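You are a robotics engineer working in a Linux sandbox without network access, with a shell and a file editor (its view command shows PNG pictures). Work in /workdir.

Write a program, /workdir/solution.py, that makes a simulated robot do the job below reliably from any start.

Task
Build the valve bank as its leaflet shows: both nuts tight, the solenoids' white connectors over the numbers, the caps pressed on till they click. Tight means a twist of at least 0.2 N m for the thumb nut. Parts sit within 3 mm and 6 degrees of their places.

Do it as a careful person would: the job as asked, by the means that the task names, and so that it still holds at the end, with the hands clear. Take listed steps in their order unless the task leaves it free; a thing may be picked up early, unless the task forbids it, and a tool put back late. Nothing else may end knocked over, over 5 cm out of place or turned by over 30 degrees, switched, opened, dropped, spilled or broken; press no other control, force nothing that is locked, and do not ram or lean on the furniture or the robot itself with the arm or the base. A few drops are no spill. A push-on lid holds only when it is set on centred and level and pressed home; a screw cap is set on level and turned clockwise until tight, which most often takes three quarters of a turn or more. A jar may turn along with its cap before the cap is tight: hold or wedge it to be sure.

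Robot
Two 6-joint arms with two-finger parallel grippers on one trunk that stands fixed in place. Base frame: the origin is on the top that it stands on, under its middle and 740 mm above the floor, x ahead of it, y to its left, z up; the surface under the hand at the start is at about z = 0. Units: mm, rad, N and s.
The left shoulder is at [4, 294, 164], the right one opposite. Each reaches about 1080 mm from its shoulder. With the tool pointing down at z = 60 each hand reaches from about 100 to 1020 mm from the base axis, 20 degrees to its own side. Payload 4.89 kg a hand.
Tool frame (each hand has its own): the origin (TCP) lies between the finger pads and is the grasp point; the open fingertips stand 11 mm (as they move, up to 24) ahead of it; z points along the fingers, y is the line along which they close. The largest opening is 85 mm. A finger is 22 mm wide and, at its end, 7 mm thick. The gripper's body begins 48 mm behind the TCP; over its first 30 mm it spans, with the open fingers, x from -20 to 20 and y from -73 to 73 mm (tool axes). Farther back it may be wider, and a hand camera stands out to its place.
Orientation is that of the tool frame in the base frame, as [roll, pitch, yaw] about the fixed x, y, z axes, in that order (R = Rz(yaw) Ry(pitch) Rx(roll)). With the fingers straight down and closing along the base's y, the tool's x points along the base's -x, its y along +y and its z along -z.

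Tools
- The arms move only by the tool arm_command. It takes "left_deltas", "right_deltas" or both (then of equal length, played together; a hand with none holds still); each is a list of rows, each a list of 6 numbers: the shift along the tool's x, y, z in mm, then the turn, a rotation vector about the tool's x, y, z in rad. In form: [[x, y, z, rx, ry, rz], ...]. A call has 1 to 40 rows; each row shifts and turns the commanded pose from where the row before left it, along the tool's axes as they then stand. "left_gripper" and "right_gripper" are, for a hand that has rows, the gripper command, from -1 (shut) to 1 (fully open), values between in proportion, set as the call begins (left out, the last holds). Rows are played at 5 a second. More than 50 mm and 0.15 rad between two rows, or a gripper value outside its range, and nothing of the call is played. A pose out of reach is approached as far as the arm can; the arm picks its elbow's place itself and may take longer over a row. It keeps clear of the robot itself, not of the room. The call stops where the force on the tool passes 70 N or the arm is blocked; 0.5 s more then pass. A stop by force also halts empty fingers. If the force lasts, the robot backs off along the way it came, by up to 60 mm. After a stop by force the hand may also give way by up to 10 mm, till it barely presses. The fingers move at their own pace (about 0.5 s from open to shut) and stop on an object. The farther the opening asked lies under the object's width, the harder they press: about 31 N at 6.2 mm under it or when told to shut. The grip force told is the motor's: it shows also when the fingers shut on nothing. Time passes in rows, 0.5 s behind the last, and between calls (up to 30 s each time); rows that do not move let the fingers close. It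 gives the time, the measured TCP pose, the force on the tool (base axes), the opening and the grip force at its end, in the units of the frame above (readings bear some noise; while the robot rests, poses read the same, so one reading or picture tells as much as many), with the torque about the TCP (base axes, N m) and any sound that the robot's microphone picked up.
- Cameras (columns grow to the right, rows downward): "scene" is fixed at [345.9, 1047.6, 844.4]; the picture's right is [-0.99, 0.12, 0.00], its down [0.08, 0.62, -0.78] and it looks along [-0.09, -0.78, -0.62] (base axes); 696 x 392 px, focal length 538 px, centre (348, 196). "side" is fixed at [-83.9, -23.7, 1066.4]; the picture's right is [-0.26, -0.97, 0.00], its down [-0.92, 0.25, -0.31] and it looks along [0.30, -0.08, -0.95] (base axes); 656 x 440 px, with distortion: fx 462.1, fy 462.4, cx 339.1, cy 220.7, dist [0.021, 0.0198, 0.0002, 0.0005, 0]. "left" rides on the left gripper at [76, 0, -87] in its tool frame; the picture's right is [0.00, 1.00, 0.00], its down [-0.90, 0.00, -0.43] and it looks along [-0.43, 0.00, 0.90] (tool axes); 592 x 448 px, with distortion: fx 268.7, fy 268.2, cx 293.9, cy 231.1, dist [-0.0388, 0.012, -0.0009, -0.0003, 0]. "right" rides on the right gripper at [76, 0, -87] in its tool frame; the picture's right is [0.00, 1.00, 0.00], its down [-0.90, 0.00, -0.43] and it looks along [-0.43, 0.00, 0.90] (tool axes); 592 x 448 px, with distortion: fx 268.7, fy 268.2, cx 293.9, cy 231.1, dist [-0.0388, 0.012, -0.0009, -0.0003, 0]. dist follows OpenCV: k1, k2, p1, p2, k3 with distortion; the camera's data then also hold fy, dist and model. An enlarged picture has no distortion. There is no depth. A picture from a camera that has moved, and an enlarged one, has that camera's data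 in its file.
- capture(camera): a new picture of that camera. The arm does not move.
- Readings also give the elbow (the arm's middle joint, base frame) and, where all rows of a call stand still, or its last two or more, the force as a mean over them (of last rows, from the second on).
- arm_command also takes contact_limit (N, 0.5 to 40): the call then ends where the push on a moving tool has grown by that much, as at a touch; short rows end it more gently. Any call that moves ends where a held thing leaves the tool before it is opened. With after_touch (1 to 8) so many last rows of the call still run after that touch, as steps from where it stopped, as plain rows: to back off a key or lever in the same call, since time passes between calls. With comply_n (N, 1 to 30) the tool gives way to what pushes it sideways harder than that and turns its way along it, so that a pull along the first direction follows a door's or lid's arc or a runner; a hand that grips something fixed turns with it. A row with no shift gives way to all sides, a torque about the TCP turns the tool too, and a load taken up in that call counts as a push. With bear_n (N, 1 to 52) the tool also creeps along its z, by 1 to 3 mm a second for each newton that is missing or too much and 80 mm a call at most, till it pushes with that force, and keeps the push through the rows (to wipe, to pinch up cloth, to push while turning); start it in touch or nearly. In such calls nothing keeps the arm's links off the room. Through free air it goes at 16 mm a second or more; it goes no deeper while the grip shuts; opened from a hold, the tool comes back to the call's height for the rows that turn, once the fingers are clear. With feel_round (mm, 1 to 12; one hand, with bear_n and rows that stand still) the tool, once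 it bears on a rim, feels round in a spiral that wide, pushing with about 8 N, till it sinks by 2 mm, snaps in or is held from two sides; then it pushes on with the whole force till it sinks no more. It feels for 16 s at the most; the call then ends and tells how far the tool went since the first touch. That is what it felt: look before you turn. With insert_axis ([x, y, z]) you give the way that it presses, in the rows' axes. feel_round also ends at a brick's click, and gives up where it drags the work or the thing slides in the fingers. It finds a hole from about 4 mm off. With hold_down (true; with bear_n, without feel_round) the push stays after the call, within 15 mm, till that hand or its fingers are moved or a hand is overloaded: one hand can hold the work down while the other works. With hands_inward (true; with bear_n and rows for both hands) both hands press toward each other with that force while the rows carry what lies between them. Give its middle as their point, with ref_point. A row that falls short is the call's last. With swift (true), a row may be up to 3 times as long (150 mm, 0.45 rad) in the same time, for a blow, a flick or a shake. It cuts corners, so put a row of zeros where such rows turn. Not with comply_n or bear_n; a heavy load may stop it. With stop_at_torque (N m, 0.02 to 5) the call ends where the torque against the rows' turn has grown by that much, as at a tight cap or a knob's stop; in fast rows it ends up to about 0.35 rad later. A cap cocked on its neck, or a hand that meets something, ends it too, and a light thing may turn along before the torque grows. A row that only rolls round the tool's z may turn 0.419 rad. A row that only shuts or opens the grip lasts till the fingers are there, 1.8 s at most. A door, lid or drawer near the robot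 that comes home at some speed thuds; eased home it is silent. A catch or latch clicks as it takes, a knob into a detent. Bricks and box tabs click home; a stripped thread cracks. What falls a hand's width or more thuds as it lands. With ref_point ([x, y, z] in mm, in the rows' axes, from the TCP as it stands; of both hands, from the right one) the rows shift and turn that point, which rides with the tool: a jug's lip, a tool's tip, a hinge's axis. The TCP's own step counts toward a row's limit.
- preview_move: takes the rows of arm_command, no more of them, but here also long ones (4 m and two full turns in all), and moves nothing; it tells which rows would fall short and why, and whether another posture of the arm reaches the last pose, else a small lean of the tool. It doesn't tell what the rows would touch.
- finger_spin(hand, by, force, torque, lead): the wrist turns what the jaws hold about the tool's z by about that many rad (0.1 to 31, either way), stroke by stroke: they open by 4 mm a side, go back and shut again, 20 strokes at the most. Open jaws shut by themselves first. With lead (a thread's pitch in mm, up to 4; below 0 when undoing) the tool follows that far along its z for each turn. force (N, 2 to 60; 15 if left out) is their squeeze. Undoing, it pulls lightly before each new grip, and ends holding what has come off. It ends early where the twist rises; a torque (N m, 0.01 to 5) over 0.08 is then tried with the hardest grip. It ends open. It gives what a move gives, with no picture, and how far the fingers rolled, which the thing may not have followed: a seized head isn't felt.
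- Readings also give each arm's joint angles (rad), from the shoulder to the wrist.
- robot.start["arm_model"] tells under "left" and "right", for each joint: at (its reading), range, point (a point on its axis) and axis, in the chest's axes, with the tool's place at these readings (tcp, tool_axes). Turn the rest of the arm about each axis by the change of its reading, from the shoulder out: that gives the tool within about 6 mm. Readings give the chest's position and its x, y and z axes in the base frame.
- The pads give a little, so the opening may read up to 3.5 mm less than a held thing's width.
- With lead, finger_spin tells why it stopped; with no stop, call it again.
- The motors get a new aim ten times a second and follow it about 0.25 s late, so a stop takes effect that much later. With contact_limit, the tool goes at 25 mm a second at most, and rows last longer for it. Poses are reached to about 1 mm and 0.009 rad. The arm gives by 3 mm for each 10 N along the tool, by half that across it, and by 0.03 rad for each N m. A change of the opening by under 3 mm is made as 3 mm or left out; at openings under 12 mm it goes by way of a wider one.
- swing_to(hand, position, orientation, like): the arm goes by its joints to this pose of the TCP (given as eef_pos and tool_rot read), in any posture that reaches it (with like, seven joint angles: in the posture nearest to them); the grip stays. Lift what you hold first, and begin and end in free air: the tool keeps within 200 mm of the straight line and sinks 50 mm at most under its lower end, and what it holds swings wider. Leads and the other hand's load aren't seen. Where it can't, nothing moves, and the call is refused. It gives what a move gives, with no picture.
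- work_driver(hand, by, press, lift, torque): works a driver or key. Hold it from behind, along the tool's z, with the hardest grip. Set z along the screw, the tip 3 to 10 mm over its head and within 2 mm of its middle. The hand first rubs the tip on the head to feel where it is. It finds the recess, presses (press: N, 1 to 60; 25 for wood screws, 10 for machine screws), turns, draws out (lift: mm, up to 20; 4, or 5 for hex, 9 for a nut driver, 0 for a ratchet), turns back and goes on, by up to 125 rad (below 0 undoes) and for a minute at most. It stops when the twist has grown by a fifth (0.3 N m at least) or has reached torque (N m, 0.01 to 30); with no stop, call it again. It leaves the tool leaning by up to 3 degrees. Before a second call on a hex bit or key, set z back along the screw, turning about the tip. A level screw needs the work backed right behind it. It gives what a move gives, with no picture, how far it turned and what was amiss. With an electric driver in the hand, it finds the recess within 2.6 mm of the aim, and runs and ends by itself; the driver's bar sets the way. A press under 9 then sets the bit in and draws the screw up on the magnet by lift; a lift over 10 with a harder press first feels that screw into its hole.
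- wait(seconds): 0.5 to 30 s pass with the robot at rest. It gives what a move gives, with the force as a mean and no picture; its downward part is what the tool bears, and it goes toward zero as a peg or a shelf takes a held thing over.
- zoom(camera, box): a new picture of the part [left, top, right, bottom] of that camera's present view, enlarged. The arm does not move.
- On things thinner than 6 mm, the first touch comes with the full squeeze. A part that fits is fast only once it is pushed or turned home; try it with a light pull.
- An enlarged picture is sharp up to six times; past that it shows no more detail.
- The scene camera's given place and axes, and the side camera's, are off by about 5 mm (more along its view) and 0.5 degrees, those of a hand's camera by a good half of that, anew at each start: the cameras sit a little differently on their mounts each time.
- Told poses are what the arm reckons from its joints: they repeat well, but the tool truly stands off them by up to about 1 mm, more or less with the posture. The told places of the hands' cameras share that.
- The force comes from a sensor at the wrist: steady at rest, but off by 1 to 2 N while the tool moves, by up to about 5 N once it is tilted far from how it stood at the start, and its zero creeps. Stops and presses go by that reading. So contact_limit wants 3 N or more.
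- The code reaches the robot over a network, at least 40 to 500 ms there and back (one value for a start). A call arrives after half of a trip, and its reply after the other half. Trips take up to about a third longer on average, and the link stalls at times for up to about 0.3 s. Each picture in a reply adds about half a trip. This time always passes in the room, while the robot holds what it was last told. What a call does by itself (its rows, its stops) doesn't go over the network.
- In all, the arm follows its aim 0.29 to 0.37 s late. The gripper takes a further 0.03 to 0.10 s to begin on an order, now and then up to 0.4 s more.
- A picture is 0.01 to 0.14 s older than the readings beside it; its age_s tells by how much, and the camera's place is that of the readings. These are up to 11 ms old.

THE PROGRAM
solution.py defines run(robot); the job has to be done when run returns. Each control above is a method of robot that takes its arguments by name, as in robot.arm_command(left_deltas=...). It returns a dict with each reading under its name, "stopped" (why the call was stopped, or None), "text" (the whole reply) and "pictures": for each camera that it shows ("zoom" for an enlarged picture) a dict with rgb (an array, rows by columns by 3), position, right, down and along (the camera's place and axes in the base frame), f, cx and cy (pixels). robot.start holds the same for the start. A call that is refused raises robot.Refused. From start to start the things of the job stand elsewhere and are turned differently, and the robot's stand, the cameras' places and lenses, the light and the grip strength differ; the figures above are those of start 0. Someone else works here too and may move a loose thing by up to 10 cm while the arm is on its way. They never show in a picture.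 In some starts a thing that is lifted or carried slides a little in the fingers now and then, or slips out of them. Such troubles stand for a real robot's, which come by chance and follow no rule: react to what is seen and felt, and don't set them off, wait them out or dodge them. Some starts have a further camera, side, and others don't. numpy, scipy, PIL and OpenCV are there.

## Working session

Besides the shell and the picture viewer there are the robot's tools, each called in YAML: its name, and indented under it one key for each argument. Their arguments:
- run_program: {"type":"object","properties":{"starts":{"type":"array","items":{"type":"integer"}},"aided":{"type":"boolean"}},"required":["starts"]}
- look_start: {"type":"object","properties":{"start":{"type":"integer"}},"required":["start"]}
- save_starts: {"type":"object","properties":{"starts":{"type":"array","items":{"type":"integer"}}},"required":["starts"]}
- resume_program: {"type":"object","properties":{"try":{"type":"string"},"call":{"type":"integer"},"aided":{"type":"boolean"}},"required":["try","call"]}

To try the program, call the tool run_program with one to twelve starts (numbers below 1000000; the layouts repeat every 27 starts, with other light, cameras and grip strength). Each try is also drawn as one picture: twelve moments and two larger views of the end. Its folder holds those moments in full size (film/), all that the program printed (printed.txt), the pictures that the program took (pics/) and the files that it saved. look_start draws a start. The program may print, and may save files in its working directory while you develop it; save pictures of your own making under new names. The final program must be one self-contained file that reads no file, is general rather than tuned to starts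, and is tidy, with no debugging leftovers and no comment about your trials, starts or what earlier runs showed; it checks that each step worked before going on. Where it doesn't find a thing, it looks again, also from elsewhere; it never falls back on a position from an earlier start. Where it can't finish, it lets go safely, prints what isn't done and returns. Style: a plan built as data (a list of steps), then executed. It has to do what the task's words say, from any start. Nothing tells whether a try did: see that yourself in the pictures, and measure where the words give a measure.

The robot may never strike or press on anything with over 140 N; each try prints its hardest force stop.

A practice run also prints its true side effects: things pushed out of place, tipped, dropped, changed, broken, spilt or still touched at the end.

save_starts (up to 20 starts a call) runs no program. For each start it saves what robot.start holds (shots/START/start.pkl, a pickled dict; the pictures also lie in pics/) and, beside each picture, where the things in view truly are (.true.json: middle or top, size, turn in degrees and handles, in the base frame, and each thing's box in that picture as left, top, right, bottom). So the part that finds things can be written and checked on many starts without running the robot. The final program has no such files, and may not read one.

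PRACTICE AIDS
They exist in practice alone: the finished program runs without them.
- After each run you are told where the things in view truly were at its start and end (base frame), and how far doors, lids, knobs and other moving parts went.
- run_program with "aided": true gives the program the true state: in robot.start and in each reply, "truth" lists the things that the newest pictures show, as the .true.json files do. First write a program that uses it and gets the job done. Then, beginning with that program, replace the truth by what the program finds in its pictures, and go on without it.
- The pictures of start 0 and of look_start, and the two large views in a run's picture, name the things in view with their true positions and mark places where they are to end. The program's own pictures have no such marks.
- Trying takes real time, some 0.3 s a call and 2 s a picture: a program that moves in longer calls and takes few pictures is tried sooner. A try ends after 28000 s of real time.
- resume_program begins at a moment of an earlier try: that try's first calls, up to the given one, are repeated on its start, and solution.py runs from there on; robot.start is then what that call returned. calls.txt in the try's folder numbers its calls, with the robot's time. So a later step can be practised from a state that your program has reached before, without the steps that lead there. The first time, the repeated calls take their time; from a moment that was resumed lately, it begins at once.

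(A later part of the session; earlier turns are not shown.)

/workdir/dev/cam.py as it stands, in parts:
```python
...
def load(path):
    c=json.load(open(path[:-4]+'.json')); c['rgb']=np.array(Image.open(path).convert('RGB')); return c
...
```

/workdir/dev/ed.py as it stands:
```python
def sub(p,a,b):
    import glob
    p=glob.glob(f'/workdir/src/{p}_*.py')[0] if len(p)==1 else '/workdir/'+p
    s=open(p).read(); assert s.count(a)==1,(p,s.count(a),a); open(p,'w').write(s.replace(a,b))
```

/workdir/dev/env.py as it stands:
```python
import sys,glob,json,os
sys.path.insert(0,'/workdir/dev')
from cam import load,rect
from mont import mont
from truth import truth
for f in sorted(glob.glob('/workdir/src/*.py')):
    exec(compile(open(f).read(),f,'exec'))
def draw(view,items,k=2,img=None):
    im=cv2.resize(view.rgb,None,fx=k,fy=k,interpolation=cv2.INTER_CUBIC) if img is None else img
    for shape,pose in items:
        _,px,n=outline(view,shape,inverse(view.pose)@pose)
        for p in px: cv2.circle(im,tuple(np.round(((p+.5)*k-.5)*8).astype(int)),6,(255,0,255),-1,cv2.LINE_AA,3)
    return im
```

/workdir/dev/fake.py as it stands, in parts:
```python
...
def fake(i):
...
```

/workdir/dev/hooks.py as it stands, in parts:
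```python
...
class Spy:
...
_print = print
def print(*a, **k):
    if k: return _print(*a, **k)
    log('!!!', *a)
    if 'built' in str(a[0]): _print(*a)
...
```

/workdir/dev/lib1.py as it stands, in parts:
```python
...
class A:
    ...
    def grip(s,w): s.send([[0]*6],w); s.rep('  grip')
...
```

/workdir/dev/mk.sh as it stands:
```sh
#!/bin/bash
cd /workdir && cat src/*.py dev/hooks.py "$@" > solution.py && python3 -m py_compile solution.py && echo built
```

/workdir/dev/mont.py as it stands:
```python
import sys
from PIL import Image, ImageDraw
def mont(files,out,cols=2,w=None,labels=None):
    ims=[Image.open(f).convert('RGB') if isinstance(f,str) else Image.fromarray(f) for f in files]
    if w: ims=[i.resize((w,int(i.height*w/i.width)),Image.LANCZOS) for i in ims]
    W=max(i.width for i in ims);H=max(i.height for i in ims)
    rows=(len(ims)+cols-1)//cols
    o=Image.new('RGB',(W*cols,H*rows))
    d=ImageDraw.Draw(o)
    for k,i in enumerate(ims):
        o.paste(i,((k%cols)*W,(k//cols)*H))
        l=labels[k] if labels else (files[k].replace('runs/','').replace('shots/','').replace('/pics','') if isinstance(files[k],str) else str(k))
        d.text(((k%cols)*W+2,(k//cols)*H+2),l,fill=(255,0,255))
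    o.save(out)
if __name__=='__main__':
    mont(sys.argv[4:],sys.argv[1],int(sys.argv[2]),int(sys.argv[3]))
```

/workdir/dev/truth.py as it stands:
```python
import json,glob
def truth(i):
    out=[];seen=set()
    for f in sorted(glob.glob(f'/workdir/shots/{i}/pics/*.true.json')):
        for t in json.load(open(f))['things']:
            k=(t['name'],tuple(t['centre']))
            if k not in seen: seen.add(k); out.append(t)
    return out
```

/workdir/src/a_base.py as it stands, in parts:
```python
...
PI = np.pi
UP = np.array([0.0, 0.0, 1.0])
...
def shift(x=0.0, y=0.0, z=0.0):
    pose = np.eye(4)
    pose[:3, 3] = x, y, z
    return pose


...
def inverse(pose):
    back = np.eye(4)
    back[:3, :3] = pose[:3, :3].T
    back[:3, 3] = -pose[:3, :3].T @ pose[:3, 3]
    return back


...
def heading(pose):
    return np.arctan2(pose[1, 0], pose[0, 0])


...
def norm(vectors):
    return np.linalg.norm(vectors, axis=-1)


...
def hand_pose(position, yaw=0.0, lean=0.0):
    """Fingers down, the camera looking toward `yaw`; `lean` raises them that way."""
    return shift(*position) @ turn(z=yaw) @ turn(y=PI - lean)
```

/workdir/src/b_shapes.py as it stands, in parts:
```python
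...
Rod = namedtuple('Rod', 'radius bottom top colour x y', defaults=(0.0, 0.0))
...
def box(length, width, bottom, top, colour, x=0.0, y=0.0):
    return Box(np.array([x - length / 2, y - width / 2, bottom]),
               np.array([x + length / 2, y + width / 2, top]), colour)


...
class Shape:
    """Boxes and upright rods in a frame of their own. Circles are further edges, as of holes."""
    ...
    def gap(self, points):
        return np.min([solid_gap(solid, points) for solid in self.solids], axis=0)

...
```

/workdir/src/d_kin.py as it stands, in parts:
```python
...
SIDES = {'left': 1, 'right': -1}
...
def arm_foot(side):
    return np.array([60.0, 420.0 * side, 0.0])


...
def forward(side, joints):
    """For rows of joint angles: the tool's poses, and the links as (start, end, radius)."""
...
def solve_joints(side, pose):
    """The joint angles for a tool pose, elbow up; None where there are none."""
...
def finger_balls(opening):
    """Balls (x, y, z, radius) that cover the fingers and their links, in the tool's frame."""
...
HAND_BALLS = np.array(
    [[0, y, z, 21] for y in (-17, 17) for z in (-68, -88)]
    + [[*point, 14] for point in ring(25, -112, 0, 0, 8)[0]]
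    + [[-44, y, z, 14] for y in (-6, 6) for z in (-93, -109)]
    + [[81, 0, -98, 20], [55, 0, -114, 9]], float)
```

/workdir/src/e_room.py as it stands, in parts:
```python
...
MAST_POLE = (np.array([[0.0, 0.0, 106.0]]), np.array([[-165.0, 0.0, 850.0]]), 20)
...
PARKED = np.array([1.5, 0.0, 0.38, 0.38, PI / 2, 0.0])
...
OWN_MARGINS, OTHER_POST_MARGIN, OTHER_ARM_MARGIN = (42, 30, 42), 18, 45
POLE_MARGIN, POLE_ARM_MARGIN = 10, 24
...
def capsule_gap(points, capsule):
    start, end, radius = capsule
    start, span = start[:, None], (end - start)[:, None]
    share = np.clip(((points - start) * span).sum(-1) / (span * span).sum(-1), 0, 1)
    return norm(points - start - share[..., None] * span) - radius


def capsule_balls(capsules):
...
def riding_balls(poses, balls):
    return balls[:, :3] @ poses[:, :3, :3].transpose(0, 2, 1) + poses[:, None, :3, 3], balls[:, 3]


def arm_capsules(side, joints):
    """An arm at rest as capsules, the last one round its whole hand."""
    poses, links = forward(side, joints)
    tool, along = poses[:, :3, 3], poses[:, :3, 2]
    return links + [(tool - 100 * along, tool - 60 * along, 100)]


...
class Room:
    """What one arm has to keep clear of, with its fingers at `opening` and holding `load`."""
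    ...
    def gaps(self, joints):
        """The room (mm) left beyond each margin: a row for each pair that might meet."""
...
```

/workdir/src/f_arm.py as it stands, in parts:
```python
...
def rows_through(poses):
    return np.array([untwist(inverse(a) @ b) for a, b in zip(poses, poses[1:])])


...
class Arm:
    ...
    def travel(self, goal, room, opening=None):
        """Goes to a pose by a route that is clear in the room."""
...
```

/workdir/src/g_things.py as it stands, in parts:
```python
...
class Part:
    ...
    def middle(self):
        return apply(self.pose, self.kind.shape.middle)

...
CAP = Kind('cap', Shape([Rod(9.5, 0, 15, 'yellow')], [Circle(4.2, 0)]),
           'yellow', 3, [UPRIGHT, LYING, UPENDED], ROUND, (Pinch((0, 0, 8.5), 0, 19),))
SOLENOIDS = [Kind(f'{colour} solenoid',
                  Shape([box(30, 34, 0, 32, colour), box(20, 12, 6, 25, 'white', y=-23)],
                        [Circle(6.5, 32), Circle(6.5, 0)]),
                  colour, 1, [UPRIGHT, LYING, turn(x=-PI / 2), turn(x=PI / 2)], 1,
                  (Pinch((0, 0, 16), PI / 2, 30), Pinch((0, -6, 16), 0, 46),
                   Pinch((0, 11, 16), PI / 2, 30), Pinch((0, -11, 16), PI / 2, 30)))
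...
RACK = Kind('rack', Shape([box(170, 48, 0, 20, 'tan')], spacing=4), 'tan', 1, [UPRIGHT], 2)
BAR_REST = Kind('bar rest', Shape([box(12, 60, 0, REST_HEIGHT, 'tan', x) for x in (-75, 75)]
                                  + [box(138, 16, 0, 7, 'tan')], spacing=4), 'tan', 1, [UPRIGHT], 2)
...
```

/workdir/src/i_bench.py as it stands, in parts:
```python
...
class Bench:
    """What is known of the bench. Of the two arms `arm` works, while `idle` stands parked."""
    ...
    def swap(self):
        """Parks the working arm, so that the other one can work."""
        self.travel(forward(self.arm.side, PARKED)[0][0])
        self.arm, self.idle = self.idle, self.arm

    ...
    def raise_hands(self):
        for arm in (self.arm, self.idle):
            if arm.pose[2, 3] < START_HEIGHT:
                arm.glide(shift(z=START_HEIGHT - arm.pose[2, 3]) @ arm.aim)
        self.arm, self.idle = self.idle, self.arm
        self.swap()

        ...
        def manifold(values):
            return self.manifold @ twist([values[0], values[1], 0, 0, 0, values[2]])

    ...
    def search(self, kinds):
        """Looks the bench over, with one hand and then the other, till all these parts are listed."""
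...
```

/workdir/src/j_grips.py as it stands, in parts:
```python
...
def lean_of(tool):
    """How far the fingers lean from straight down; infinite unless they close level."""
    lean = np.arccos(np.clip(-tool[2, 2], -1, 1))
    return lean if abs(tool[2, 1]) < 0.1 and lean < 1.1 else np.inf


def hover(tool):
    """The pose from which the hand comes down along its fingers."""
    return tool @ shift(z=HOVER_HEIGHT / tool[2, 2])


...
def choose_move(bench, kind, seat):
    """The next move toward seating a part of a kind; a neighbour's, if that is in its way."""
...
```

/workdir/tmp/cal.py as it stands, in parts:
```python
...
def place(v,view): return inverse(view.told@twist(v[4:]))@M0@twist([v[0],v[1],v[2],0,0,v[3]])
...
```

View /workdir/tmp/a.png

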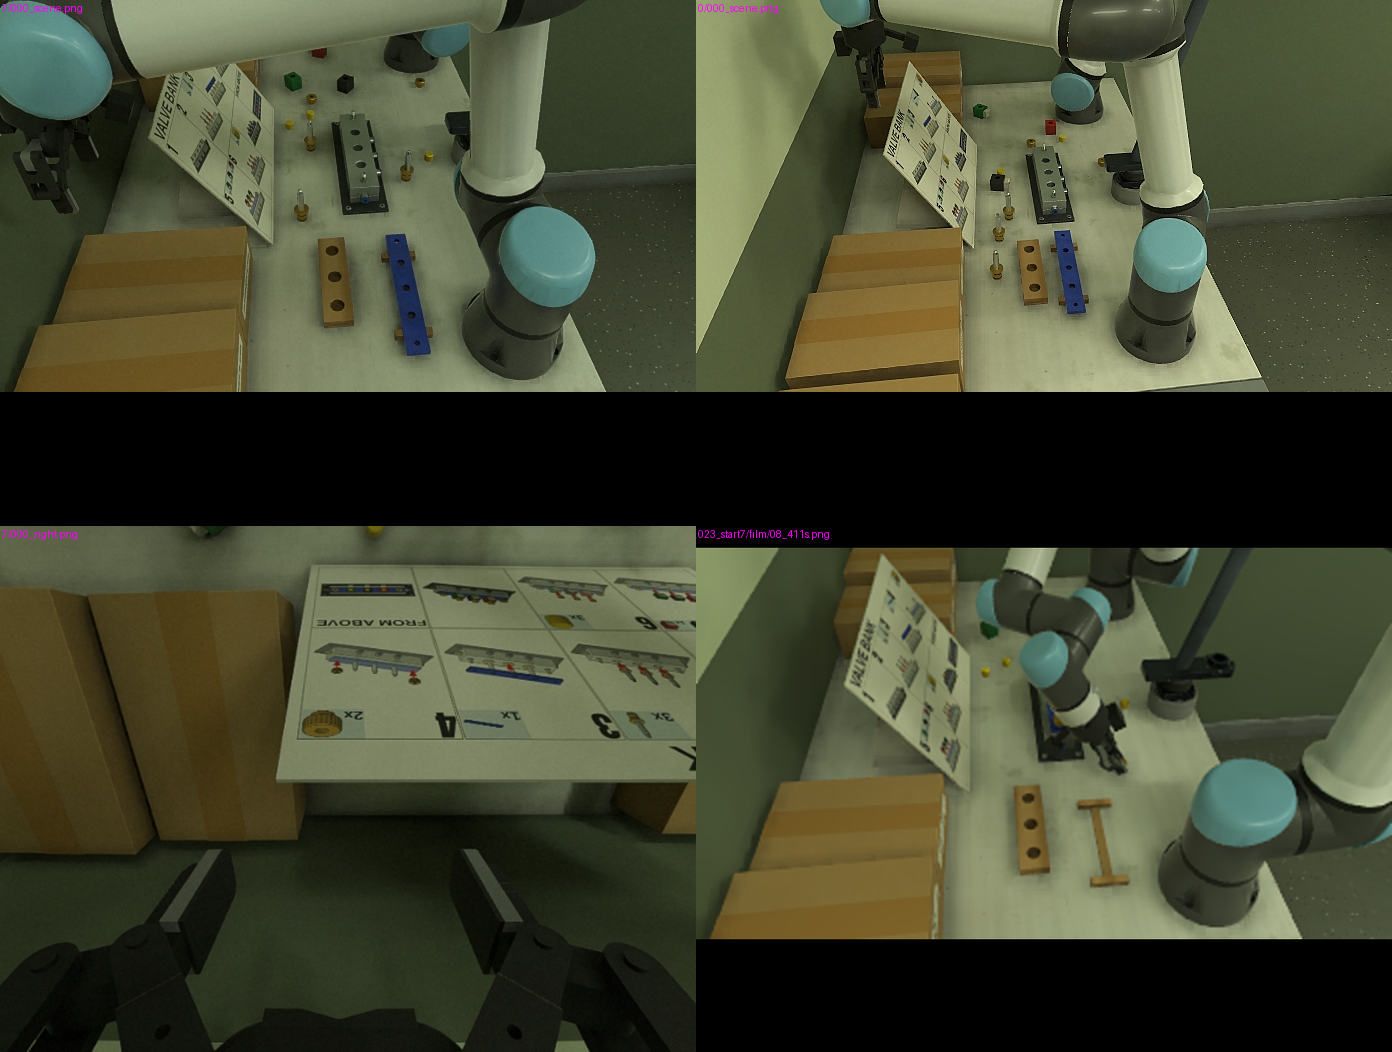

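```bash
cd /workdir; cat > tmp/r24.py <<'E'
def run(robot):
    import pickle
    robot=Spy(robot)
    b=Bench(robot)
    b.raise_hands()
    b.floor=250
    a=b.arm
    if a.name!='left':
        b.swap(); a=b.arm
    # left works, right is parked
    b.travel(hand_pose((260,-300,330),0))
    rng=np.random.default_rng(1); out=[]
    base=a.aim.copy(); t0=time.time()
    room=Room(1,b.idle.joints,[],np.array([[-900,-900],[900,900]]),a.opening)
    while time.time()-t0<900 and len(out)<900:
        r=rng.uniform(105,220); az=rng.uniform(-1.3,2.2)
        lean=rng.choice([0,0,0,rng.uniform(-.8,.8)])
        p=hand_pose((60+r*np.cos(az),-420+r*np.sin(az),rng.choice([25,25,70,135,rng.uniform(20,330)])),rng.uniform(-PI,PI),lean)
        q=solve_joints(1,p)
        if q is None: continue
        g=room.gaps([q])[6:].min()
        if g<-12 or g>45: continue
        # approach radially from outside
        way=np.r_[np.cos(az),np.sin(az),0]
        far=shift(*(way*60+[0,0,30]))@p
        qf=solve_joints(1,far)
        if qf is None: continue
        mid=forward(1,np.linspace(a.joints,qf,6))[0]
        if room.gaps(np.linspace(a.joints,qf,12))[6:].min()<25: continue
        seq=list(mid[1:])+[shift(*((way*60+[0,0,30])*k/10))@p for k in range(9,-1,-1)]
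        rows=rows_through([base]+seq)
        try: rep=robot.preview_move(left_deltas=rows.tolist())
        except robot.Refused as e: continue
        out.append(dict(seq=seq,text=rep['text'],other=b.idle.joints,opening=a.opening))
        if len(out)%20==0: pickle.dump(out,open('prev.pkl','wb'))
    pickle.dump(out,open('prev.pkl','wb'))
    _print(len(out)); _print([o['text'][:400] for o in out if 'fall short' in o['text']][:2])
E
dev/mk.sh tmp/r24.py
```

```text
built
```

run_program:
  starts: [6]

```text
start 6: the program ran to its end; ended at 99 s after 907 calls; force stops 0; side effects: none; picture: runs/024_start6/film.png
truly, at the start (base frame, mm): valve cartridge middle [143.0, 107.0, 39.0], turned -56.0 degrees; valve cartridge middle [352.0, -15.0, 39.0], turned 54.0 degrees; valve cartridge middle [347.0, -119.0, 39.0], turned -23.0 degrees; clamp bar middle [216.0, 200.0, 18.0], turned -89.0 degrees; red solenoid middle [325.0, -265.0, 16.0], turned -114.0 degrees; black solenoid middle [148.0, -276.0, 16.0], turned 20.0 degrees; green solenoid middle [134.0, -66.0, 16.0], turned -71.0 degrees; thumb nut middle [285.0, -441.0, 9.0], turned 53.0 degrees; thumb nut middle [427.0, -389.0, 9.0], turned 23.0 degrees; solenoid cap middle [379.0, -536.0, 8.0], turned 39.0 degrees; solenoid cap middle [377.0, -207.0, 8.0], turned -36.0 degrees; stock carton middle [599.0, -420.0, 50.0], turned -89.0 degrees; stock carton middle [599.0, -600.0, 65.0], turned -90.0 degrees; valve bank leaflet middle [519.0, -103.0, 133.0], turned -92.0 degrees; stock carton middle [599.0, 214.0, 45.0], turned -91.0 degrees; cartridge rack middle [327.0, 197.0, 10.0], turned -90.0 degrees
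truly, at the end (base frame, mm): valve cartridge middle [143.0, 107.0, 39.0], turned -56.0 degrees; valve cartridge middle [352.0, -15.0, 39.0], turned 54.0 degrees; valve cartridge middle [347.0, -119.0, 39.0], turned -23.0 degrees; clamp bar middle [216.0, 200.0, 18.0], turned -89.0 degrees; red solenoid middle [325.0, -265.0, 16.0], turned -114.0 degrees; black solenoid middle [148.0, -276.0, 16.0], turned 20.0 degrees; green solenoid middle [134.0, -66.0, 16.0], turned -71.0 degrees; thumb nut middle [285.0, -441.0, 9.0], turned 53.0 degrees; thumb nut middle [427.0, -389.0, 9.0], turned 23.0 degrees; solenoid cap middle [379.0, -536.0, 8.0], turned 39.0 degrees; solenoid cap middle [176.0, -362.0, 8.0], turned -46.0 degrees; solenoid cap middle [377.0, -207.0, 8.0], turned -36.0 degrees; valve bank leaflet middle [519.0, -103.0, 133.0], turned -92.0 degrees
900
["left hand would fall short: row 15 (row 15: the arm would meet the robot's body; short by 3.0 mm and 0.0 rad; no clear posture reaches the last pose from here; it does with the tool turned by [-0.052, 0.262, 0.0] rad about the base axes)", 'left hand would fall short: row 15 (row 15: the arm would meet the other arm; short by 6.0 mm and 0.0 rad; no clear posture reaches the last pose from here; it does with the tool turned by [-0.227, 0.122, 0.0] rad about the base axes)']
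```

```bash
cd /workdir; cat > tmp/c2.py <<'E'
import sys,pickle,re; sys.path.insert(0,'/workdir/dev')
from env import *
np.set_printoptions(suppress=True,precision=1,linewidth=200)
D=pickle.load(open('runs/024_start6/prev.pkl','rb'))
rows=[]
def feats(p,other,op):
    q=solve_joints(1,p)
    if q is None: return None
    poses,links=forward(1,q)
    post,*oth=arm_capsules(-1,other)
    g={}
    hb=HAND_BALLS
    groups={'fore':capsule_balls(links[4:5]),'w1':capsule_balls(links[5:6]),'w2':capsule_balls(links[6:7]),'w3':capsule_balls(links[7:8]),
      'palm':riding_balls(poses,hb[:4]),'ring':riding_balls(poses,hb[4:12]),'box':riding_balls(poses,hb[12:16]),'cam':riding_balls(poses,hb[16:]),'fing':riding_balls(poses,finger_balls(op))}
    for n,(c,r) in groups.items():
        g[n,'post']=(capsule_gap(c,post)-r).min()
        g[n,'hous']=(capsule_gap(c,oth[0])-r).min()
        g[n,'upper']=(capsule_gap(c,oth[1])-r).min()
        g[n,'pole']=(capsule_gap(c,MAST_POLE)-r).min()
    return g
ok,bad=[],[]
for d in D:
    m=re.search(r'\(row (\d+): ([^;]*); short by ([\d.]+) mm',d['text'])
    if not m:
        if 'fall short' in d['text']: print(d['text'][:200]); continue
        ok+=[feats(p,d['other'],d['opening']) for p in d['seq'][-1:]]
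    else:
        k=int(m[1])-1
        if k>0: ok.append(feats(d['seq'][k-1],d['other'],d['opening']))
        bad.append((feats(d['seq'][k],d['other'],d['opening']),m[2],float(m[3]),k,d['seq'][k]))
ok=[o for o in ok if o]; bad=[b for b in bad if b[0]]
print(len(ok),len(bad)); from collections import Counter; print(Counter(b[1] for b in bad))
keys=list(ok[0]); lo={k:min(o[k] for o in ok) for k in keys}
print({k:round(v) for k,v in lo.items() if v<90})
# which bad are unexplained by the lower envelope
n=0
for f,why,s,k,p in bad:
    e={kk:f[kk]-lo[kk] for kk in keys}; kk=min(e,key=e.get)
    if e[kk]>6: n+=1; (n<40) and print(why[-12:],s,k,p[:3,3],'lean %.2f'%lean_of(p),sorted([(round(f[x]),x) for x in keys])[:3])
print(n)
pickle.dump((ok,bad),open('tmp/guard.pkl','wb'))
E
python3 tmp/c2.py
```

```text
900 138
Counter({"the arm would meet the robot's body": 105, 'the arm would meet the other arm': 33})
{('w1', 'post'): 67, ('w1', 'pole'): 48, ('w2', 'post'): 13, ('w2', 'hous'): 44, ('w2', 'upper'): 49, ('w2', 'pole'): 40, ('w3', 'post'): 13, ('w3', 'hous'): 45, ('w3', 'upper'): 48, ('palm', 'post'): 23, ('palm', 'hous'): 54, ('palm', 'upper'): 80, ('ring', 'post'): 31, ('ring', 'hous'): 57, ('ring', 'upper'): 78, ('box', 'post'): 10, ('box', 'hous'): 36, ('box', 'upper'): 73, ('cam', 'post'): 9, ('cam', 'hous'): 34, ('cam', 'upper'): 37, ('fing', 'post'): 12, ('fing', 'hous'): 33, ('fing', 'upper'): 50}
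robot's body 9.0 12 [ 211.  -411.6   31. ] lean 0.00 [(38, ('fing', 'post')), (48, ('box', 'post')), (51, ('w3', 'post'))]
robot's body 3.0 10 [ 163.  -317.5   37. ] lean 0.00 [(28, ('fing', 'post')), (45, ('w3', 'post')), (46, ('box', 'post'))]
robot's body 8.0 11 [ 142.8 -299.7   34. ] lean 0.00 [(34, ('fing', 'post')), (43, ('box', 'post')), (46, ('w3', 'post'))]
robot's body 3.0 13 [ 160.6 -311.3   73. ] lean 0.00 [(30, ('fing', 'post')), (49, ('box', 'post')), (50, ('fing', 'hous'))]
he other arm 6.0 14 [ 107.3 -256.9   25. ] lean 0.00 [(15, ('cam', 'post')), (44, ('cam', 'hous')), (70, ('w3', 'post'))]
robot's body 6.0 14 [ 237.7 -444.6   25. ] lean 0.00 [(53, ('fing', 'post')), (79, ('w2', 'post')), (79, ('w3', 'post'))]
robot's body 3.0 11 [ 185.8 -321.7   42.7] lean 0.00 [(26, ('fing', 'post')), (60, ('w3', 'post')), (61, ('ring', 'post'))]
robot's body 7.0 13 [ 186.1 -298.5   28. ] lean 0.54 [(35, ('fing', 'post')), (69, ('ring', 'post')), (69, ('w3', 'post'))]
robot's body 9.0 13 [  84.9 -261.2   28. ] lean 0.00 [(27, ('fing', 'post')), (48, ('fing', 'hous')), (61, ('w3', 'post'))]
robot's body 3.0 12 [ 208.9 -368.7   31. ] lean 0.00 [(43, ('fing', 'post')), (55, ('box', 'post')), (57, ('w3', 'post'))]
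robot's body 9.0 11 [ 128.2 -273.5   34. ] lean 0.00 [(39, ('fing', 'post')), (61, ('cam', 'post')), (62, ('w3', 'post'))]
robot's body 4.0 13 [ 196.3 -370.7   73. ] lean 0.00 [(24, ('fing', 'post')), (46, ('cam', 'post')), (47, ('ring', 'post'))]
robot's body 8.0 11 [ 114.1 -261.4   34. ] lean 0.00 [(33, ('fing', 'post')), (58, ('fing', 'hous')), (68, ('w3', 'post'))]
robot's body 5.0 12 [ 216.  -364.6   31. ] lean 0.00 [(31, ('fing', 'post')), (66, ('w3', 'post')), (67, ('ring', 'post'))]
robot's body 9.0 13 [ 201.3 -335.6   28. ] lean 0.00 [(40, ('fing', 'post')), (65, ('w3', 'post')), (67, ('ring', 'post'))]
robot's body 9.0 14 [ 212.7 -498.    25. ] lean 0.41 [(35, ('fing', 'post')), (70, ('palm', 'post')), (70, ('ring', 'post'))]
he other arm 5.0 13 [ 181.7 -326.9   28. ] lean 0.00 [(16, ('cam', 'post')), (41, ('cam', 'hous')), (53, ('w3', 'post'))]
robot's body 8.0 10 [ 100.5 -265.3   37. ] lean 0.72 [(39, ('fing', 'post')), (79, ('palm', 'post')), (88, ('box', 'post'))]
robot's body 6.0 10 [ 110.2 -267.9   37. ] lean 0.15 [(37, ('fing', 'post')), (68, ('palm', 'post')), (69, ('w3', 'post'))]
robot's body 5.0 13 [ 211.6 -360.3   28. ] lean 0.00 [(32, ('fing', 'post')), (63, ('w3', 'post')), (65, ('ring', 'post'))]
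robot's body 3.0 12 [ 168.9 -309.6   31. ] lean 0.00 [(35, ('fing', 'post')), (55, ('w3', 'post')), (57, ('box', 'post'))]
robot's body 8.0 11 [ 181.7 -318.5   34. ] lean 0.00 [(31, ('fing', 'post')), (59, ('w3', 'post')), (62, ('palm', 'post'))]
robot's body 3.0 13 [ 155.5 -316.7   28. ] lean 0.00 [(30, ('fing', 'post')), (37, ('box', 'post')), (41, ('w3', 'post'))]
robot's body 7.0 13 [ 208.9 -381.5   28. ] lean 0.00 [(37, ('fing', 'post')), (54, ('box', 'post')), (54, ('w3', 'post'))]
robot's body 7.0 11 [ 168.8 -306.4   34. ] lean 0.00 [(40, ('fing', 'post')), (57, ('box', 'post')), (57, ('w3', 'post'))]
robot's body 8.0 12 [ 203.1 -346.4   31. ] lean 0.00 [(41, ('fing', 'post')), (61, ('w3', 'post')), (62, ('box', 'post'))]
robot's body 8.0 12 [ 170.7 -289.8   31. ] lean 0.00 [(41, ('fing', 'post')), (71, ('w3', 'post')), (73, ('fing', 'hous'))]
robot's body 8.0 13 [ 195.9 -355.2   31.9] lean 0.00 [(36, ('cam', 'post')), (38, ('fing', 'post')), (51, ('w3', 'post'))]
robot's body 3.0 12 [ 160.8 -304.6   76. ] lean 0.00 [(24, ('fing', 'post')), (56, ('palm', 'post')), (56, ('ring', 'post'))]
robot's body 4.0 12 [ 185.3 -323.7   31. ] lean 0.00 [(43, ('cam', 'post')), (44, ('fing', 'post')), (58, ('w3', 'post'))]
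robot's body 3.0 12 [  71.4 -253.    31. ] lean 0.00 [(34, ('fing', 'post')), (55, ('fing', 'hous')), (67, ('w3', 'post'))]
robot's body 9.0 12 [ 215.1 -375.    31. ] lean 0.00 [(38, ('fing', 'post')), (61, ('w3', 'post')), (62, ('cam', 'post'))]
robot's body 4.0 10 [ 189.5 -300.    37. ] lean 0.33 [(38, ('fing', 'post')), (65, ('w3', 'post')), (68, ('ring', 'post'))]
robot's body 5.0 14 [ 149.9 -284.1   25. ] lean 0.00 [(40, ('fing', 'post')), (63, ('w3', 'post')), (65, ('ring', 'post'))]
robot's body 8.0 13 [ 154.7 -316.7   39.4] lean 0.00 [(31, ('fing', 'post')), (35, ('box', 'post')), (40, ('w3', 'post'))]
robot's body 5.0 11 [ 161.1 -312.1   35.4] lean 0.00 [(31, ('fing', 'post')), (41, ('cam', 'post')), (48, ('w3', 'post'))]
robot's body 9.0 14 [ 182.2 -301.    25. ] lean 0.00 [(37, ('fing', 'post')), (71, ('w3', 'post')), (72, ('ring', 'post'))]
robot's body 7.0 11 [ 132.3 -274.1   34. ] lean 0.00 [(42, ('fing', 'post')), (63, ('w3', 'post')), (65, ('box', 'post'))]
robot's body 8.0 10 [ 181.  -304.7   37. ] lean 0.00 [(33, ('fing', 'post')), (67, ('w3', 'post')), (68, ('ring', 'post'))]
91
```

```bash
cd /workdir; cat > tmp/c3.py <<'E'
import sys,pickle,re; sys.path.insert(0,'/workdir/dev')
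from env import *
np.set_printoptions(suppress=True,precision=1,linewidth=200)
D=pickle.load(open('runs/024_start6/prev.pkl','rb'))
ok,bad=[],[]
for d in D:
    m=re.search(r'\(row (\d+): ([^;]*); short by ([\d.]+) mm',d['text'])
    if not m: ok.append(d['seq'][-1])
    else:
        k=int(m[1])-1
        ok.append(d['seq'][k-1])
        if 'body' in m[2]: bad.append(d['seq'][k])
def balls(P):
    P=np.array(P); B=np.vstack([HAND_BALLS,finger_balls(85.)]); c,r=riding_balls(P,B); return c-arm_foot(-1),r
co,r=balls(ok); cb,_=balls(bad)
res=[]
for kind in ('rod','box'):
  for R in (60,70,75,80,85,90,100):
    for H in (10,20,40,60,80,100,120):
        S=Shape([Rod(R,-50,H,'g')]) if kind=='rod' else Shape([box(2*R,2*R,-50,H,'g')])
        go=(S.gap(co)-r).min(1); gb=(S.gap(cb)-r).min(1)
        t=gb.max(); res.append(((go<t).sum(),kind,R,H,round(t,1),round(go.min(),1)))
print(sorted(res)[:12])
E
python3 tmp/c3.py
```

```text
[(np.int64(188), 'rod', 60, 10, np.float64(73.1), np.float64(33.4)), (np.int64(196), 'rod', 75, 20, np.float64(57.1), np.float64(16.9)), (np.int64(204), 'rod', 70, 20, np.float64(62.1), np.float64(21.9)), (np.int64(205), 'rod', 75, 80, np.float64(38.3), np.float64(7.0)), (np.int64(210), 'rod', 80, 20, np.float64(54.4), np.float64(11.9)), (np.int64(212), 'rod', 70, 80, np.float64(43.3), np.float64(11.2)), (np.int64(218), 'rod', 70, 10, np.float64(67.6), np.float64(23.9)), (np.int64(219), 'rod', 80, 80, np.float64(35.2), np.float64(3.3)), (np.int64(221), 'rod', 60, 20, np.float64(72.0), np.float64(31.9)), (np.int64(224), 'rod', 60, 80, np.float64(53.3), np.float64(20.3)), (np.int64(230), 'rod', 85, 80, np.float64(32.6), np.float64(-0.3)), (np.int64(236), 'rod', 85, 20, np.float64(52.3), np.float64(6.9))]
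```

```bash
cd /workdir; cat >> tmp/c3.py <<'E'
img=np.full((1000,1500,3),255,np.uint8)
def put(P,col):
    for p in P:
        if p[2,2]>-0.999: continue
        c=(inverse(p)@np.r_[arm_foot(-1)[:2],p[2,3],1])[:2]   # post axis in the tool frame
        z=p[2,3]; k=0 if z<45 else 1 if z<90 else 2
        cv2.circle(img,(int(250+500*k+c[0]*1.1),int(250+c[1]*1.1)),3,col,-1)
        d=p[:2,3]-arm_foot(-1)[:2]
        cv2.circle(img,(int(150+500*k+d[0]*1.1),int(720+d[1]*1.1)),3,col,-1)
put(ok,(0,160,0)); put(bad,(0,0,255))
for k in range(3):
    for R in (100,150,200): cv2.circle(img,(250+500*k,250),int(R*1.1),(0,0,0),1); cv2.circle(img,(150+500*k,720),int(R*1.1),(0,0,0),1)
cv2.imwrite('tmp/a.png',img)
E
python3 tmp/c3.py >/dev/null
```

```text
(no output)
```

View /workdir/tmp/a.png

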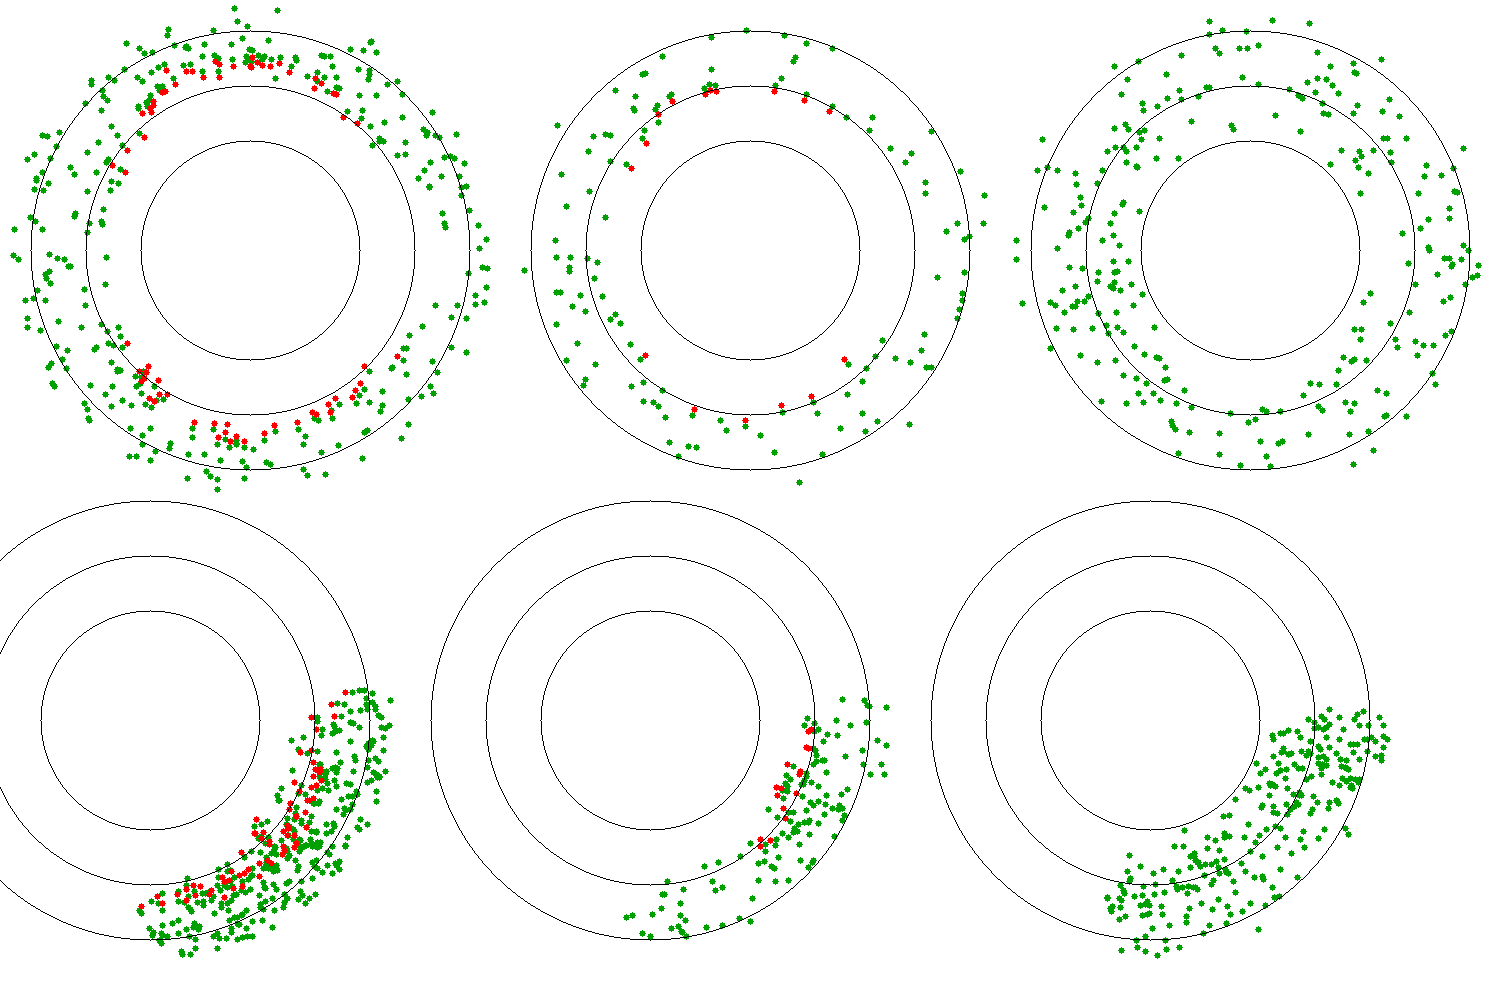

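```bash
cd /workdir; sed -i '/^res=\[\]/,$d' tmp/c3.py; cat >> tmp/c3.py <<'E'
B=np.vstack([HAND_BALLS,finger_balls(85.)])
res=[]
for h in (-40,-20,0,10,20,30,40,60):
    go=norm(co-[0,0,h])-r; gb=norm(cb-[0,0,h])-r
    lo=go.min(0); ex=(gb-lo).min(1)
    res.append((h,np.percentile(ex,[50,90,100]),np.percentile(gb.min(1),[0,10,50,90,100]),np.percentile(go.min(1),[0,1,5])))
for x in res: print(x)
for R,H in ((75,20),(75,40),(90,20),(100,10),(100,30)):
    S=Shape([Rod(R,-50,H,'g')]); go=S.gap(co)-r; gb=S.gap(cb)-r; lo=go.min(0); ex=(gb-lo).min(1)
    print(R,H,np.percentile(ex,[50,90,100]),np.percentile(gb.min(1),[0,10,50,90,100]),np.percentile(go.min(1),[0,1,5]))
E
python3 tmp/c3.py
```

```text
(-40, array([ 4.8, 23.9, 33.7]), array([116.2, 123.6, 131.7, 143.5, 149.1]), array([109.4, 126.1, 132.4]))
(-20, array([ 4.2, 20.1, 28.6]), array([107.5, 115. , 123.1, 131.1, 138.3]), array([100.1, 118. , 124.4]))
(0, array([ 3.7, 15.7, 21. ]), array([101.8, 107.9, 115.4, 121.2, 133.9]), array([ 94.1, 110.8, 117.8]))
(10, array([ 3.6, 13.4, 17.4]), array([ 98.1, 104.8, 111.4, 116.7, 132.8]), array([ 92.5, 107.7, 114.3]))
(20, array([ 3.7, 10.7, 15.9]), array([ 94.7, 101. , 107.6, 113.4, 131.8]), array([ 91.9, 104.7, 110.6]))
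(30, array([ 3.5,  9. , 17.4]), array([ 90.5,  97.8, 104.2, 109.7, 126.4]), array([ 92.3, 101.9, 107.9]))
(40, array([ 3.3,  8.3, 18.6]), array([ 85.1,  94.6, 101.6, 106.5, 120. ]), array([ 91.8,  98.8, 104.6]))
(60, array([ 2.8,  9.6, 21.2]), array([ 76.9,  89.6,  97.9, 103.1, 113.4]), array([83.5, 93.9, 98.4]))
75 20 [ 4.9 25.3 32.8] [24.6 31.  39.7 50.5 57.1] [16.9 34.  40.9]
75 40 [ 3.4 12.3 18.2] [17.4 26.7 32.8 38.7 56.5] [16.9 29.1 35.4]
90 20 [ 7.4 32.5 42.1] [ 9.8 17.3 25.4 42.3 50.3] [ 1.9 20.3 26.4]
100 10 [ 9.4 43.1 53.9] [ 7.2 14.  20.6 50.3 59. ] [ 1.3 15.1 21.8]
100 30 [ 6.7 30.2 41. ] [-1.7  5.2 13.4 31.4 39. ] [-8.1  7.4 15. ]
```

```bash
cd /workdir; cat > tmp/c4.py <<'E'
import pickle,numpy as np
np.set_printoptions(suppress=True,precision=1,linewidth=200)
ok,bad=pickle.load(open('tmp/guard.pkl','rb'))
for f,why,s,k,p in bad:
    if 'other' in why: print(s,k,p[:3,3],sorted([(round(f[x]-(27 if x[1]!='post' else 0)),x[0]+'-'+x[1]) for x in f if x[1]!='pole'])[:3])
E
python3 tmp/c4.py; cat dev/fake.py; cat tmp/f5.py
```

```text
6.0 14 [ 179.7 -389.8  135. ] [(14, 'fing-post'), (17, 'fing-hous'), (26, 'cam-post')]
5.0 14 [ 177.6 -364.6   70. ] [(15, 'box-post'), (20, 'box-hous'), (32, 'w3-post')]
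3.0 14 [ 130.4 -278.5   25. ] [(15, 'cam-post'), (25, 'cam-hous'), (49, 'w3-hous')]
3.0 14 [ 188.3 -348.4  135. ] [(16, 'fing-post'), (20, 'fing-hous'), (51, 'palm-post')]
6.0 14 [ 107.3 -256.9   25. ] [(15, 'cam-post'), (17, 'cam-hous'), (55, 'w3-hous')]
5.0 14 [ 110.5 -312.9  135. ] [(16, 'fing-post'), (21, 'fing-hous'), (31, 'cam-hous')]
6.0 14 [  95.2 -301.4  135. ] [(14, 'fing-post'), (16, 'fing-hous'), (17, 'box-hous')]
3.0 13 [ 179.3 -360.5  138. ] [(15, 'fing-post'), (26, 'fing-hous'), (40, 'palm-post')]
5.0 13 [ 181.7 -326.9   28. ] [(14, 'cam-hous'), (16, 'cam-post'), (53, 'w3-post')]
5.0 13 [ 171.6 -288.1   28. ] [(13, 'cam-post'), (16, 'cam-hous'), (71, 'w3-hous')]
6.0 14 [ 127.1 -286.7  108.5] [(9, 'fing-hous'), (23, 'fing-post'), (44, 'palm-hous')]
8.0 14 [ 171.5 -334.7   70. ] [(7, 'cam-post'), (17, 'cam-hous'), (38, 'fing-hous')]
7.0 14 [ 168.6 -286.6   25. ] [(13, 'cam-post'), (15, 'cam-hous'), (69, 'w3-hous')]
5.0 14 [ 147.4 -304.9  135. ] [(10, 'fing-hous'), (19, 'fing-post'), (49, 'palm-hous')]
8.0 14 [ 199.7 -401.2  135. ] [(12, 'fing-post'), (21, 'fing-hous'), (46, 'palm-post')]
4.0 13 [ 215.8 -407.5   57.5] [(15, 'cam-post'), (21, 'cam-hous'), (57, 'w3-post')]
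7.0 14 [ 163.5 -354.5  135. ] [(12, 'fing-post'), (23, 'fing-hous'), (31, 'box-post')]
6.0 14 [ 162.9 -342.2   70. ] [(15, 'box-post'), (16, 'box-hous'), (31, 'ring-post')]
3.0 14 [ 116.7 -316.   209.6] [(9, 'fing-post'), (11, 'fing-hous'), (58, 'palm-post')]
3.0 14 [ 184.2 -376.1   25. ] [(13, 'box-post'), (26, 'box-hous'), (32, 'w3-post')]
6.0 14 [ 197.1 -349.2  111.4] [(16, 'fing-post'), (20, 'fing-hous'), (51, 'palm-post')]
3.0 12 [ 172.9 -349.9   31. ] [(20, 'box-post'), (24, 'box-hous'), (33, 'w3-post')]
5.0 14 [ 110.  -318.8  135. ] [(8, 'box-hous'), (8, 'box-post'), (25, 'fing-hous')]
9.0 14 [ 183.1 -402.1   30. ] [(6, 'box-post'), (19, 'box-hous'), (24, 'w3-post')]
7.0 14 [ 200.1 -390.7  135. ] [(10, 'fing-post'), (20, 'fing-hous'), (47, 'palm-post')]
7.0 14 [ 167.7 -339.3  135. ] [(13, 'fing-post'), (22, 'fing-hous'), (41, 'palm-post')]
5.0 14 [  82.8 -274.8  135. ] [(11, 'fing-hous'), (19, 'fing-post'), (39, 'palm-hous')]
6.0 13 [ 173.9 -360.8   28. ] [(14, 'box-post'), (26, 'box-hous'), (28, 'w3-post')]
4.0 14 [ 157.1 -318.    25. ] [(7, 'cam-hous'), (15, 'cam-post'), (38, 'fing-post')]
3.0 14 [ 226.7 -410.9   25. ] [(15, 'cam-post'), (30, 'cam-hous'), (67, 'w3-post')]
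7.0 14 [ 214.7 -374.2   70. ] [(8, 'cam-post'), (14, 'cam-hous'), (63, 'w3-post')]
9.0 14 [ 155.3 -373.7  130. ] [(8, 'box-post'), (9, 'fing-post'), (16, 'box-hous')]
6.0 14 [ 113.2 -294.5  135. ] [(16, 'fing-post'), (17, 'fing-hous'), (26, 'cam-hous')]
exec(open('/workdir/dev/sv.py').read())
class FA:
    def __init__(s,name): s.name=name; s.side=SIDES[name]; s.joints=PARKED; s.pose=hand_pose((200,0,200)); s.opening=40
KN={k.name:k for k in KINDS}
def fake(i):
    b=Bench.__new__(Bench); b.arm,b.idle=FA('right'),FA('left'); b.hold=None
    T=truth(i); Lt=[t for t in T if 'leaflet' in t['name']][0]; L=Lt['centre']
    fx=469 if L[0]>500 else 419; cy=round((L[1]+3)/50)*50-3
    b.manifold=shift(fx-215,cy,0)@turn(z=-PI/2)
    b.leaflet=shift(*L[:2],0)@turn(z=np.radians(Lt['yaw']))@shift(y=-97.5)@LEAFLET_SLOPE
    b.furniture=[(LEAFLET_STAND,b.leaflet),(Shape([box(260,2400,0,135,'any',x=130)]),shift(fx))]
    b.top=np.array([[-45,cy-591],[fx,700.]]); b.bounds=np.array([[-330,cy-591],[fx+260,700.]]); b.floor=100
    b.loose=[]; b.fitted=[]; b.open_seats=[]; b.failed_grips=[]
    for n,c,yaw,tilt in true_parts(i):
        if n in('bar rest','rack'): continue
        k=KN[n]; att=turn(y=1.765) if tilt>50 else UPRIGHT
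        P=shift(*c[:2],0)@turn(z=np.radians(yaw))@k.resting(att)
        if k is BAR: P=shift(z=14)@P
        if k is CARTRIDGE and c[2]>42: P=shift(z=6)@P
        b.note(Part(k,P))
    b.note(Part(RACK,shift(fx-142,cy+300)@turn(z=PI/2)))
    return b
SEATS=[(CARTRIDGE,shift(x,0,22)) for x in STATIONS]+[(BAR,shift(z=49.7))]+[(NUT,shift(x,0,57.7)) for x in STUDS]+[(k,shift(x,0,57.7)) for k,x in zip(SOLENOIDS,STATIONS)]+[(CAP,shift(x,0,91)) for x in STATIONS]
def dry(b,seats=SEATS):
    out=[]
    for kind,seat in seats:
        seat=b.manifold@seat
        for tries in range(5):
            t=time.time()
            try: m=choose_move(b,kind,seat)
            except Trouble as e: out.append(f'FAIL {kind.name}'); break
            if m.arm is not b.arm: b.arm,b.idle=b.idle,b.arm; out.append('|')
            b.loose.remove(m.part)
            if m.attitude is None:
                b.fitted.append(Part(kind,seat)); out.append(f'{kind.name[:3]}{m.cost:.0f}'+('' if m.grip.width==kind.pinches[0].width else '*')); break
            c,P=onto_spot(b,m.arm,m.part.kind,m.grip,m.attitude,b.free_spots(m.part.middle))
            out.append(f'[{m.part.kind.name[:3]} {m.cost:.0f} w{m.grip.width} lean {lean_of(m.place@m.grip.pose):.2f}>{lean_of(P@m.grip.pose):.2f} up {P[2,2]:.1f} {P[:2,3].round()} {time.time()-t:.0f}s]')
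            if P[2,2]>.99 and m.part.kind.spins==ROUND: P=shift(*P[:3,3])
            elif m.part.kind.spins==ROUND: P=shift(*P[:3,3])@turn(z=np.arctan2(P[1,2],P[0,2]))@turn(y=np.arccos(P[2,2]))
            b.note(Part(m.part.kind,P))
    return out
exec(open('/workdir/dev/fake.py').read())
import time
for i in map(int,sys.argv[1:]):
    b=fake(i); out=dry(b); print(i,' '.join(o if o[0]!='[' else o[:22]+']' for o in out),flush=True)
```

```bash
cd /workdir; cat > tmp/c5.py <<'E'
exec(open('/workdir/dev/fake.py').read())
exec(open('/workdir/tmp/c2.py').read().split('def feats')[1].split('ok,bad=')[0].join(['def feats','']))
np.set_printoptions(suppress=True,precision=2,linewidth=200)
b=fake(11); b.arm,b.idle=b.idle,b.arm
b.loose=[p for p in b.loose if p.kind in (SOLENOIDS[2],CAP,RACK,BAR_REST)]
print([(p.kind.name,p.middle.round()) for p in b.loose])
b.arm.pose=hand_pose((253,-3,160),0)
for k in range(3):
    m=choose_move(b,SOLENOIDS[2],b.manifold@shift(52,0,57.7))
    tool=m.place@m.grip.pose; b.failed_grips.append(tool)
    print(m.arm.name,m.cost,m.attitude is None,m.grip.width,tool[:3,3],heading(tool),lean_of(tool))
    for p in (tool,hover(tool)):
        f=feats(p,PARKED,40); print('   ',solve_joints(1,p),sorted([(round(f[x]),x) for x in f])[:4])
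        poses,links=forward(1,solve_joints(1,p)); print('    pole',[round(float((capsule_gap(c,MAST_POLE)-r).min())) for c,r in [capsule_balls([l]) for l in links]])
E
python3 tmp/c5.py
```

```text
[('bar rest', array([249., 341.,   7.])), ('green solenoid', array([ 220., -460.,   16.])), ('cap', array([78., 17.,  8.])), ('cap', array([ 302., -291.,    8.])), ('cap', array([ 387., -341.,    8.])), ('rack', array([327., 297.,  10.]))]
left 6.899576716702858 True 30 [ 223.82 -443.44   34.09] -1.7976891295541595 0.0
    [1.23 1.12 0.63 1.75 1.57 2.57] [(38, ('fing', 'post')), (65, ('w3', 'post')), (67, ('ring', 'post')), (68, ('palm', 'post'))]
    pole [344, 295, 35, 26, 178, 354, 344, 441]
    [1.23 1.09 0.41 1.5  1.57 2.57] [(43, ('fing', 'post')), (70, ('palm', 'post')), (84, ('ring', 'post')), (85, ('fing', 'hous'))]
    pole [344, 295, 37, 27, 180, 367, 358, 452]
left 7.000794454916126 True 30 [ 223.82 -443.44   34.09] 1.3439035240356336 0.0
    [ 1.23  1.12  0.63  1.75  1.57 -0.57] [(38, ('fing', 'post')), (65, ('w3', 'post')), (67, ('ring', 'post')), (68, ('palm', 'post'))]
    pole [344, 295, 35, 26, 178, 354, 344, 441]
    [ 1.23  1.09  0.41  1.5   1.57 -0.57] [(43, ('fing', 'post')), (70, ('palm', 'post')), (84, ('ring', 'post')), (85, ('fing', 'hous'))]
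    pole [344, 295, 37, 27, 180, 367, 358, 452]
left 12.899576716702857 True 30 [ 223.82 -443.44   34.09] -1.7976891295541595 0.0
    [1.23 1.12 0.63 1.75 1.57 2.57] [(38, ('fing', 'post')), (65, ('w3', 'post')), (67, ('ring', 'post')), (68, ('palm', 'post'))]
    pole [344, 295, 35, 26, 178, 354, 344, 441]
    [1.23 1.09 0.41 1.5  1.57 2.57] [(43, ('fing', 'post')), (70, ('palm', 'post')), (84, ('ring', 'post')), (85, ('fing', 'hous'))]
    pole [344, 295, 37, 27, 180, 367, 358, 452]
```

```bash
cd /workdir; python3 - <<'E'
import sys; sys.path.insert(0,'dev')
from ed import sub
sub('e',"""            guards += [(capsule, OTHER_ARM_MARGIN) for capsule in others]
""","""            guards += [(capsule, OTHER_ARM_MARGIN) for capsule in others]
            guards += [(plinth, PLINTH_MARGIN) for plinth in PLINTHS if name not in ('arm', 'wrist')]
""")
sub('e',"""POLE_MARGIN, POLE_ARM_MARGIN = 10, 24
""","""POLE_MARGIN, POLE_ARM_MARGIN, PLINTH_MARGIN = 10, 24, 34
""")
sub('e',"""PARKED = ""","""PLINTHS = [(arm_foot(side) + [30 * UP], arm_foot(side) + [40 * UP], 76) for side in SIDES.values()]
PARKED = """)
E
cat > tmp/r25.py <<'E'
def run(robot):
    import pickle
    robot=Spy(robot)
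    b=Bench(robot)
    b.raise_hands()
    b.floor=250
    want='left' if robot.start['left_eef_pos'][0]>robot.start['right_eef_pos'][0] else 'right'
    if b.arm.name!=want: b.swap()
    a=b.arm
    b.travel(hand_pose((260,0,330),0))
    rng=np.random.default_rng(int(abs(robot.start['left_eef_pos'][0]*10))); out=[]
    base=a.aim.copy(); t0=time.time()
    room=Room(a.side,b.idle.joints,[],np.array([[-900,-900],[900,900]]),30.,floor=-50)
    a.grip(30)
    while time.time()-t0<800 and len(out)<1200:
        lean=rng.choice([0,0,rng.uniform(-.9,.9)])
        p=hand_pose((rng.uniform(-30,460),rng.uniform(-660,660),rng.choice([25,25,70,135,rng.uniform(20,430)])),rng.uniform(-PI,PI),lean)
        q=solve_joints(a.side,p)
        if q is None: continue
        G=room.gaps([q]); g=G[6:].min()
        if g<-20 or g>20 or G[:6].min()<0: continue
        path=np.linspace(a.joints,q,80)
        gs=room.gaps(path)[6:].min(0)
        k=np.argmax(gs<25)
        if k<5 or (np.diff(gs[k:])>2).any(): continue
        qs=np.vstack([np.linspace(a.joints,path[k],8)[1:],np.linspace(path[k],q,16)[1:]])
        seq=list(forward(a.side,qs)[0])
        rows=rows_through([base]+seq)
        try: rep=robot.preview_move(**{a.name+'_deltas':rows.tolist()})
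        except robot.Refused as e: continue
        out.append(dict(qs=qs,text=rep['text'],other=b.idle.joints,opening=a.opening,side=a.side))
        if len(out)%20==0: pickle.dump(out,open('prev.pkl','wb'))
    pickle.dump(out,open('prev.pkl','wb'))
    _print(a.name,len(out))
E
dev/mk.sh tmp/r25.py; python3 - <<'E'
import pickle
for s in (0,1,2,3,4,5,11):
    d=pickle.load(open(f'/workdir/shots/{s}/start.pkl','rb')); print(s,d['left_eef_pos'][0]>d['right_eef_pos'][0])
E
```

```text
built
0 True
1 False
2 False
3 False
4 True
5 True
11 True
```

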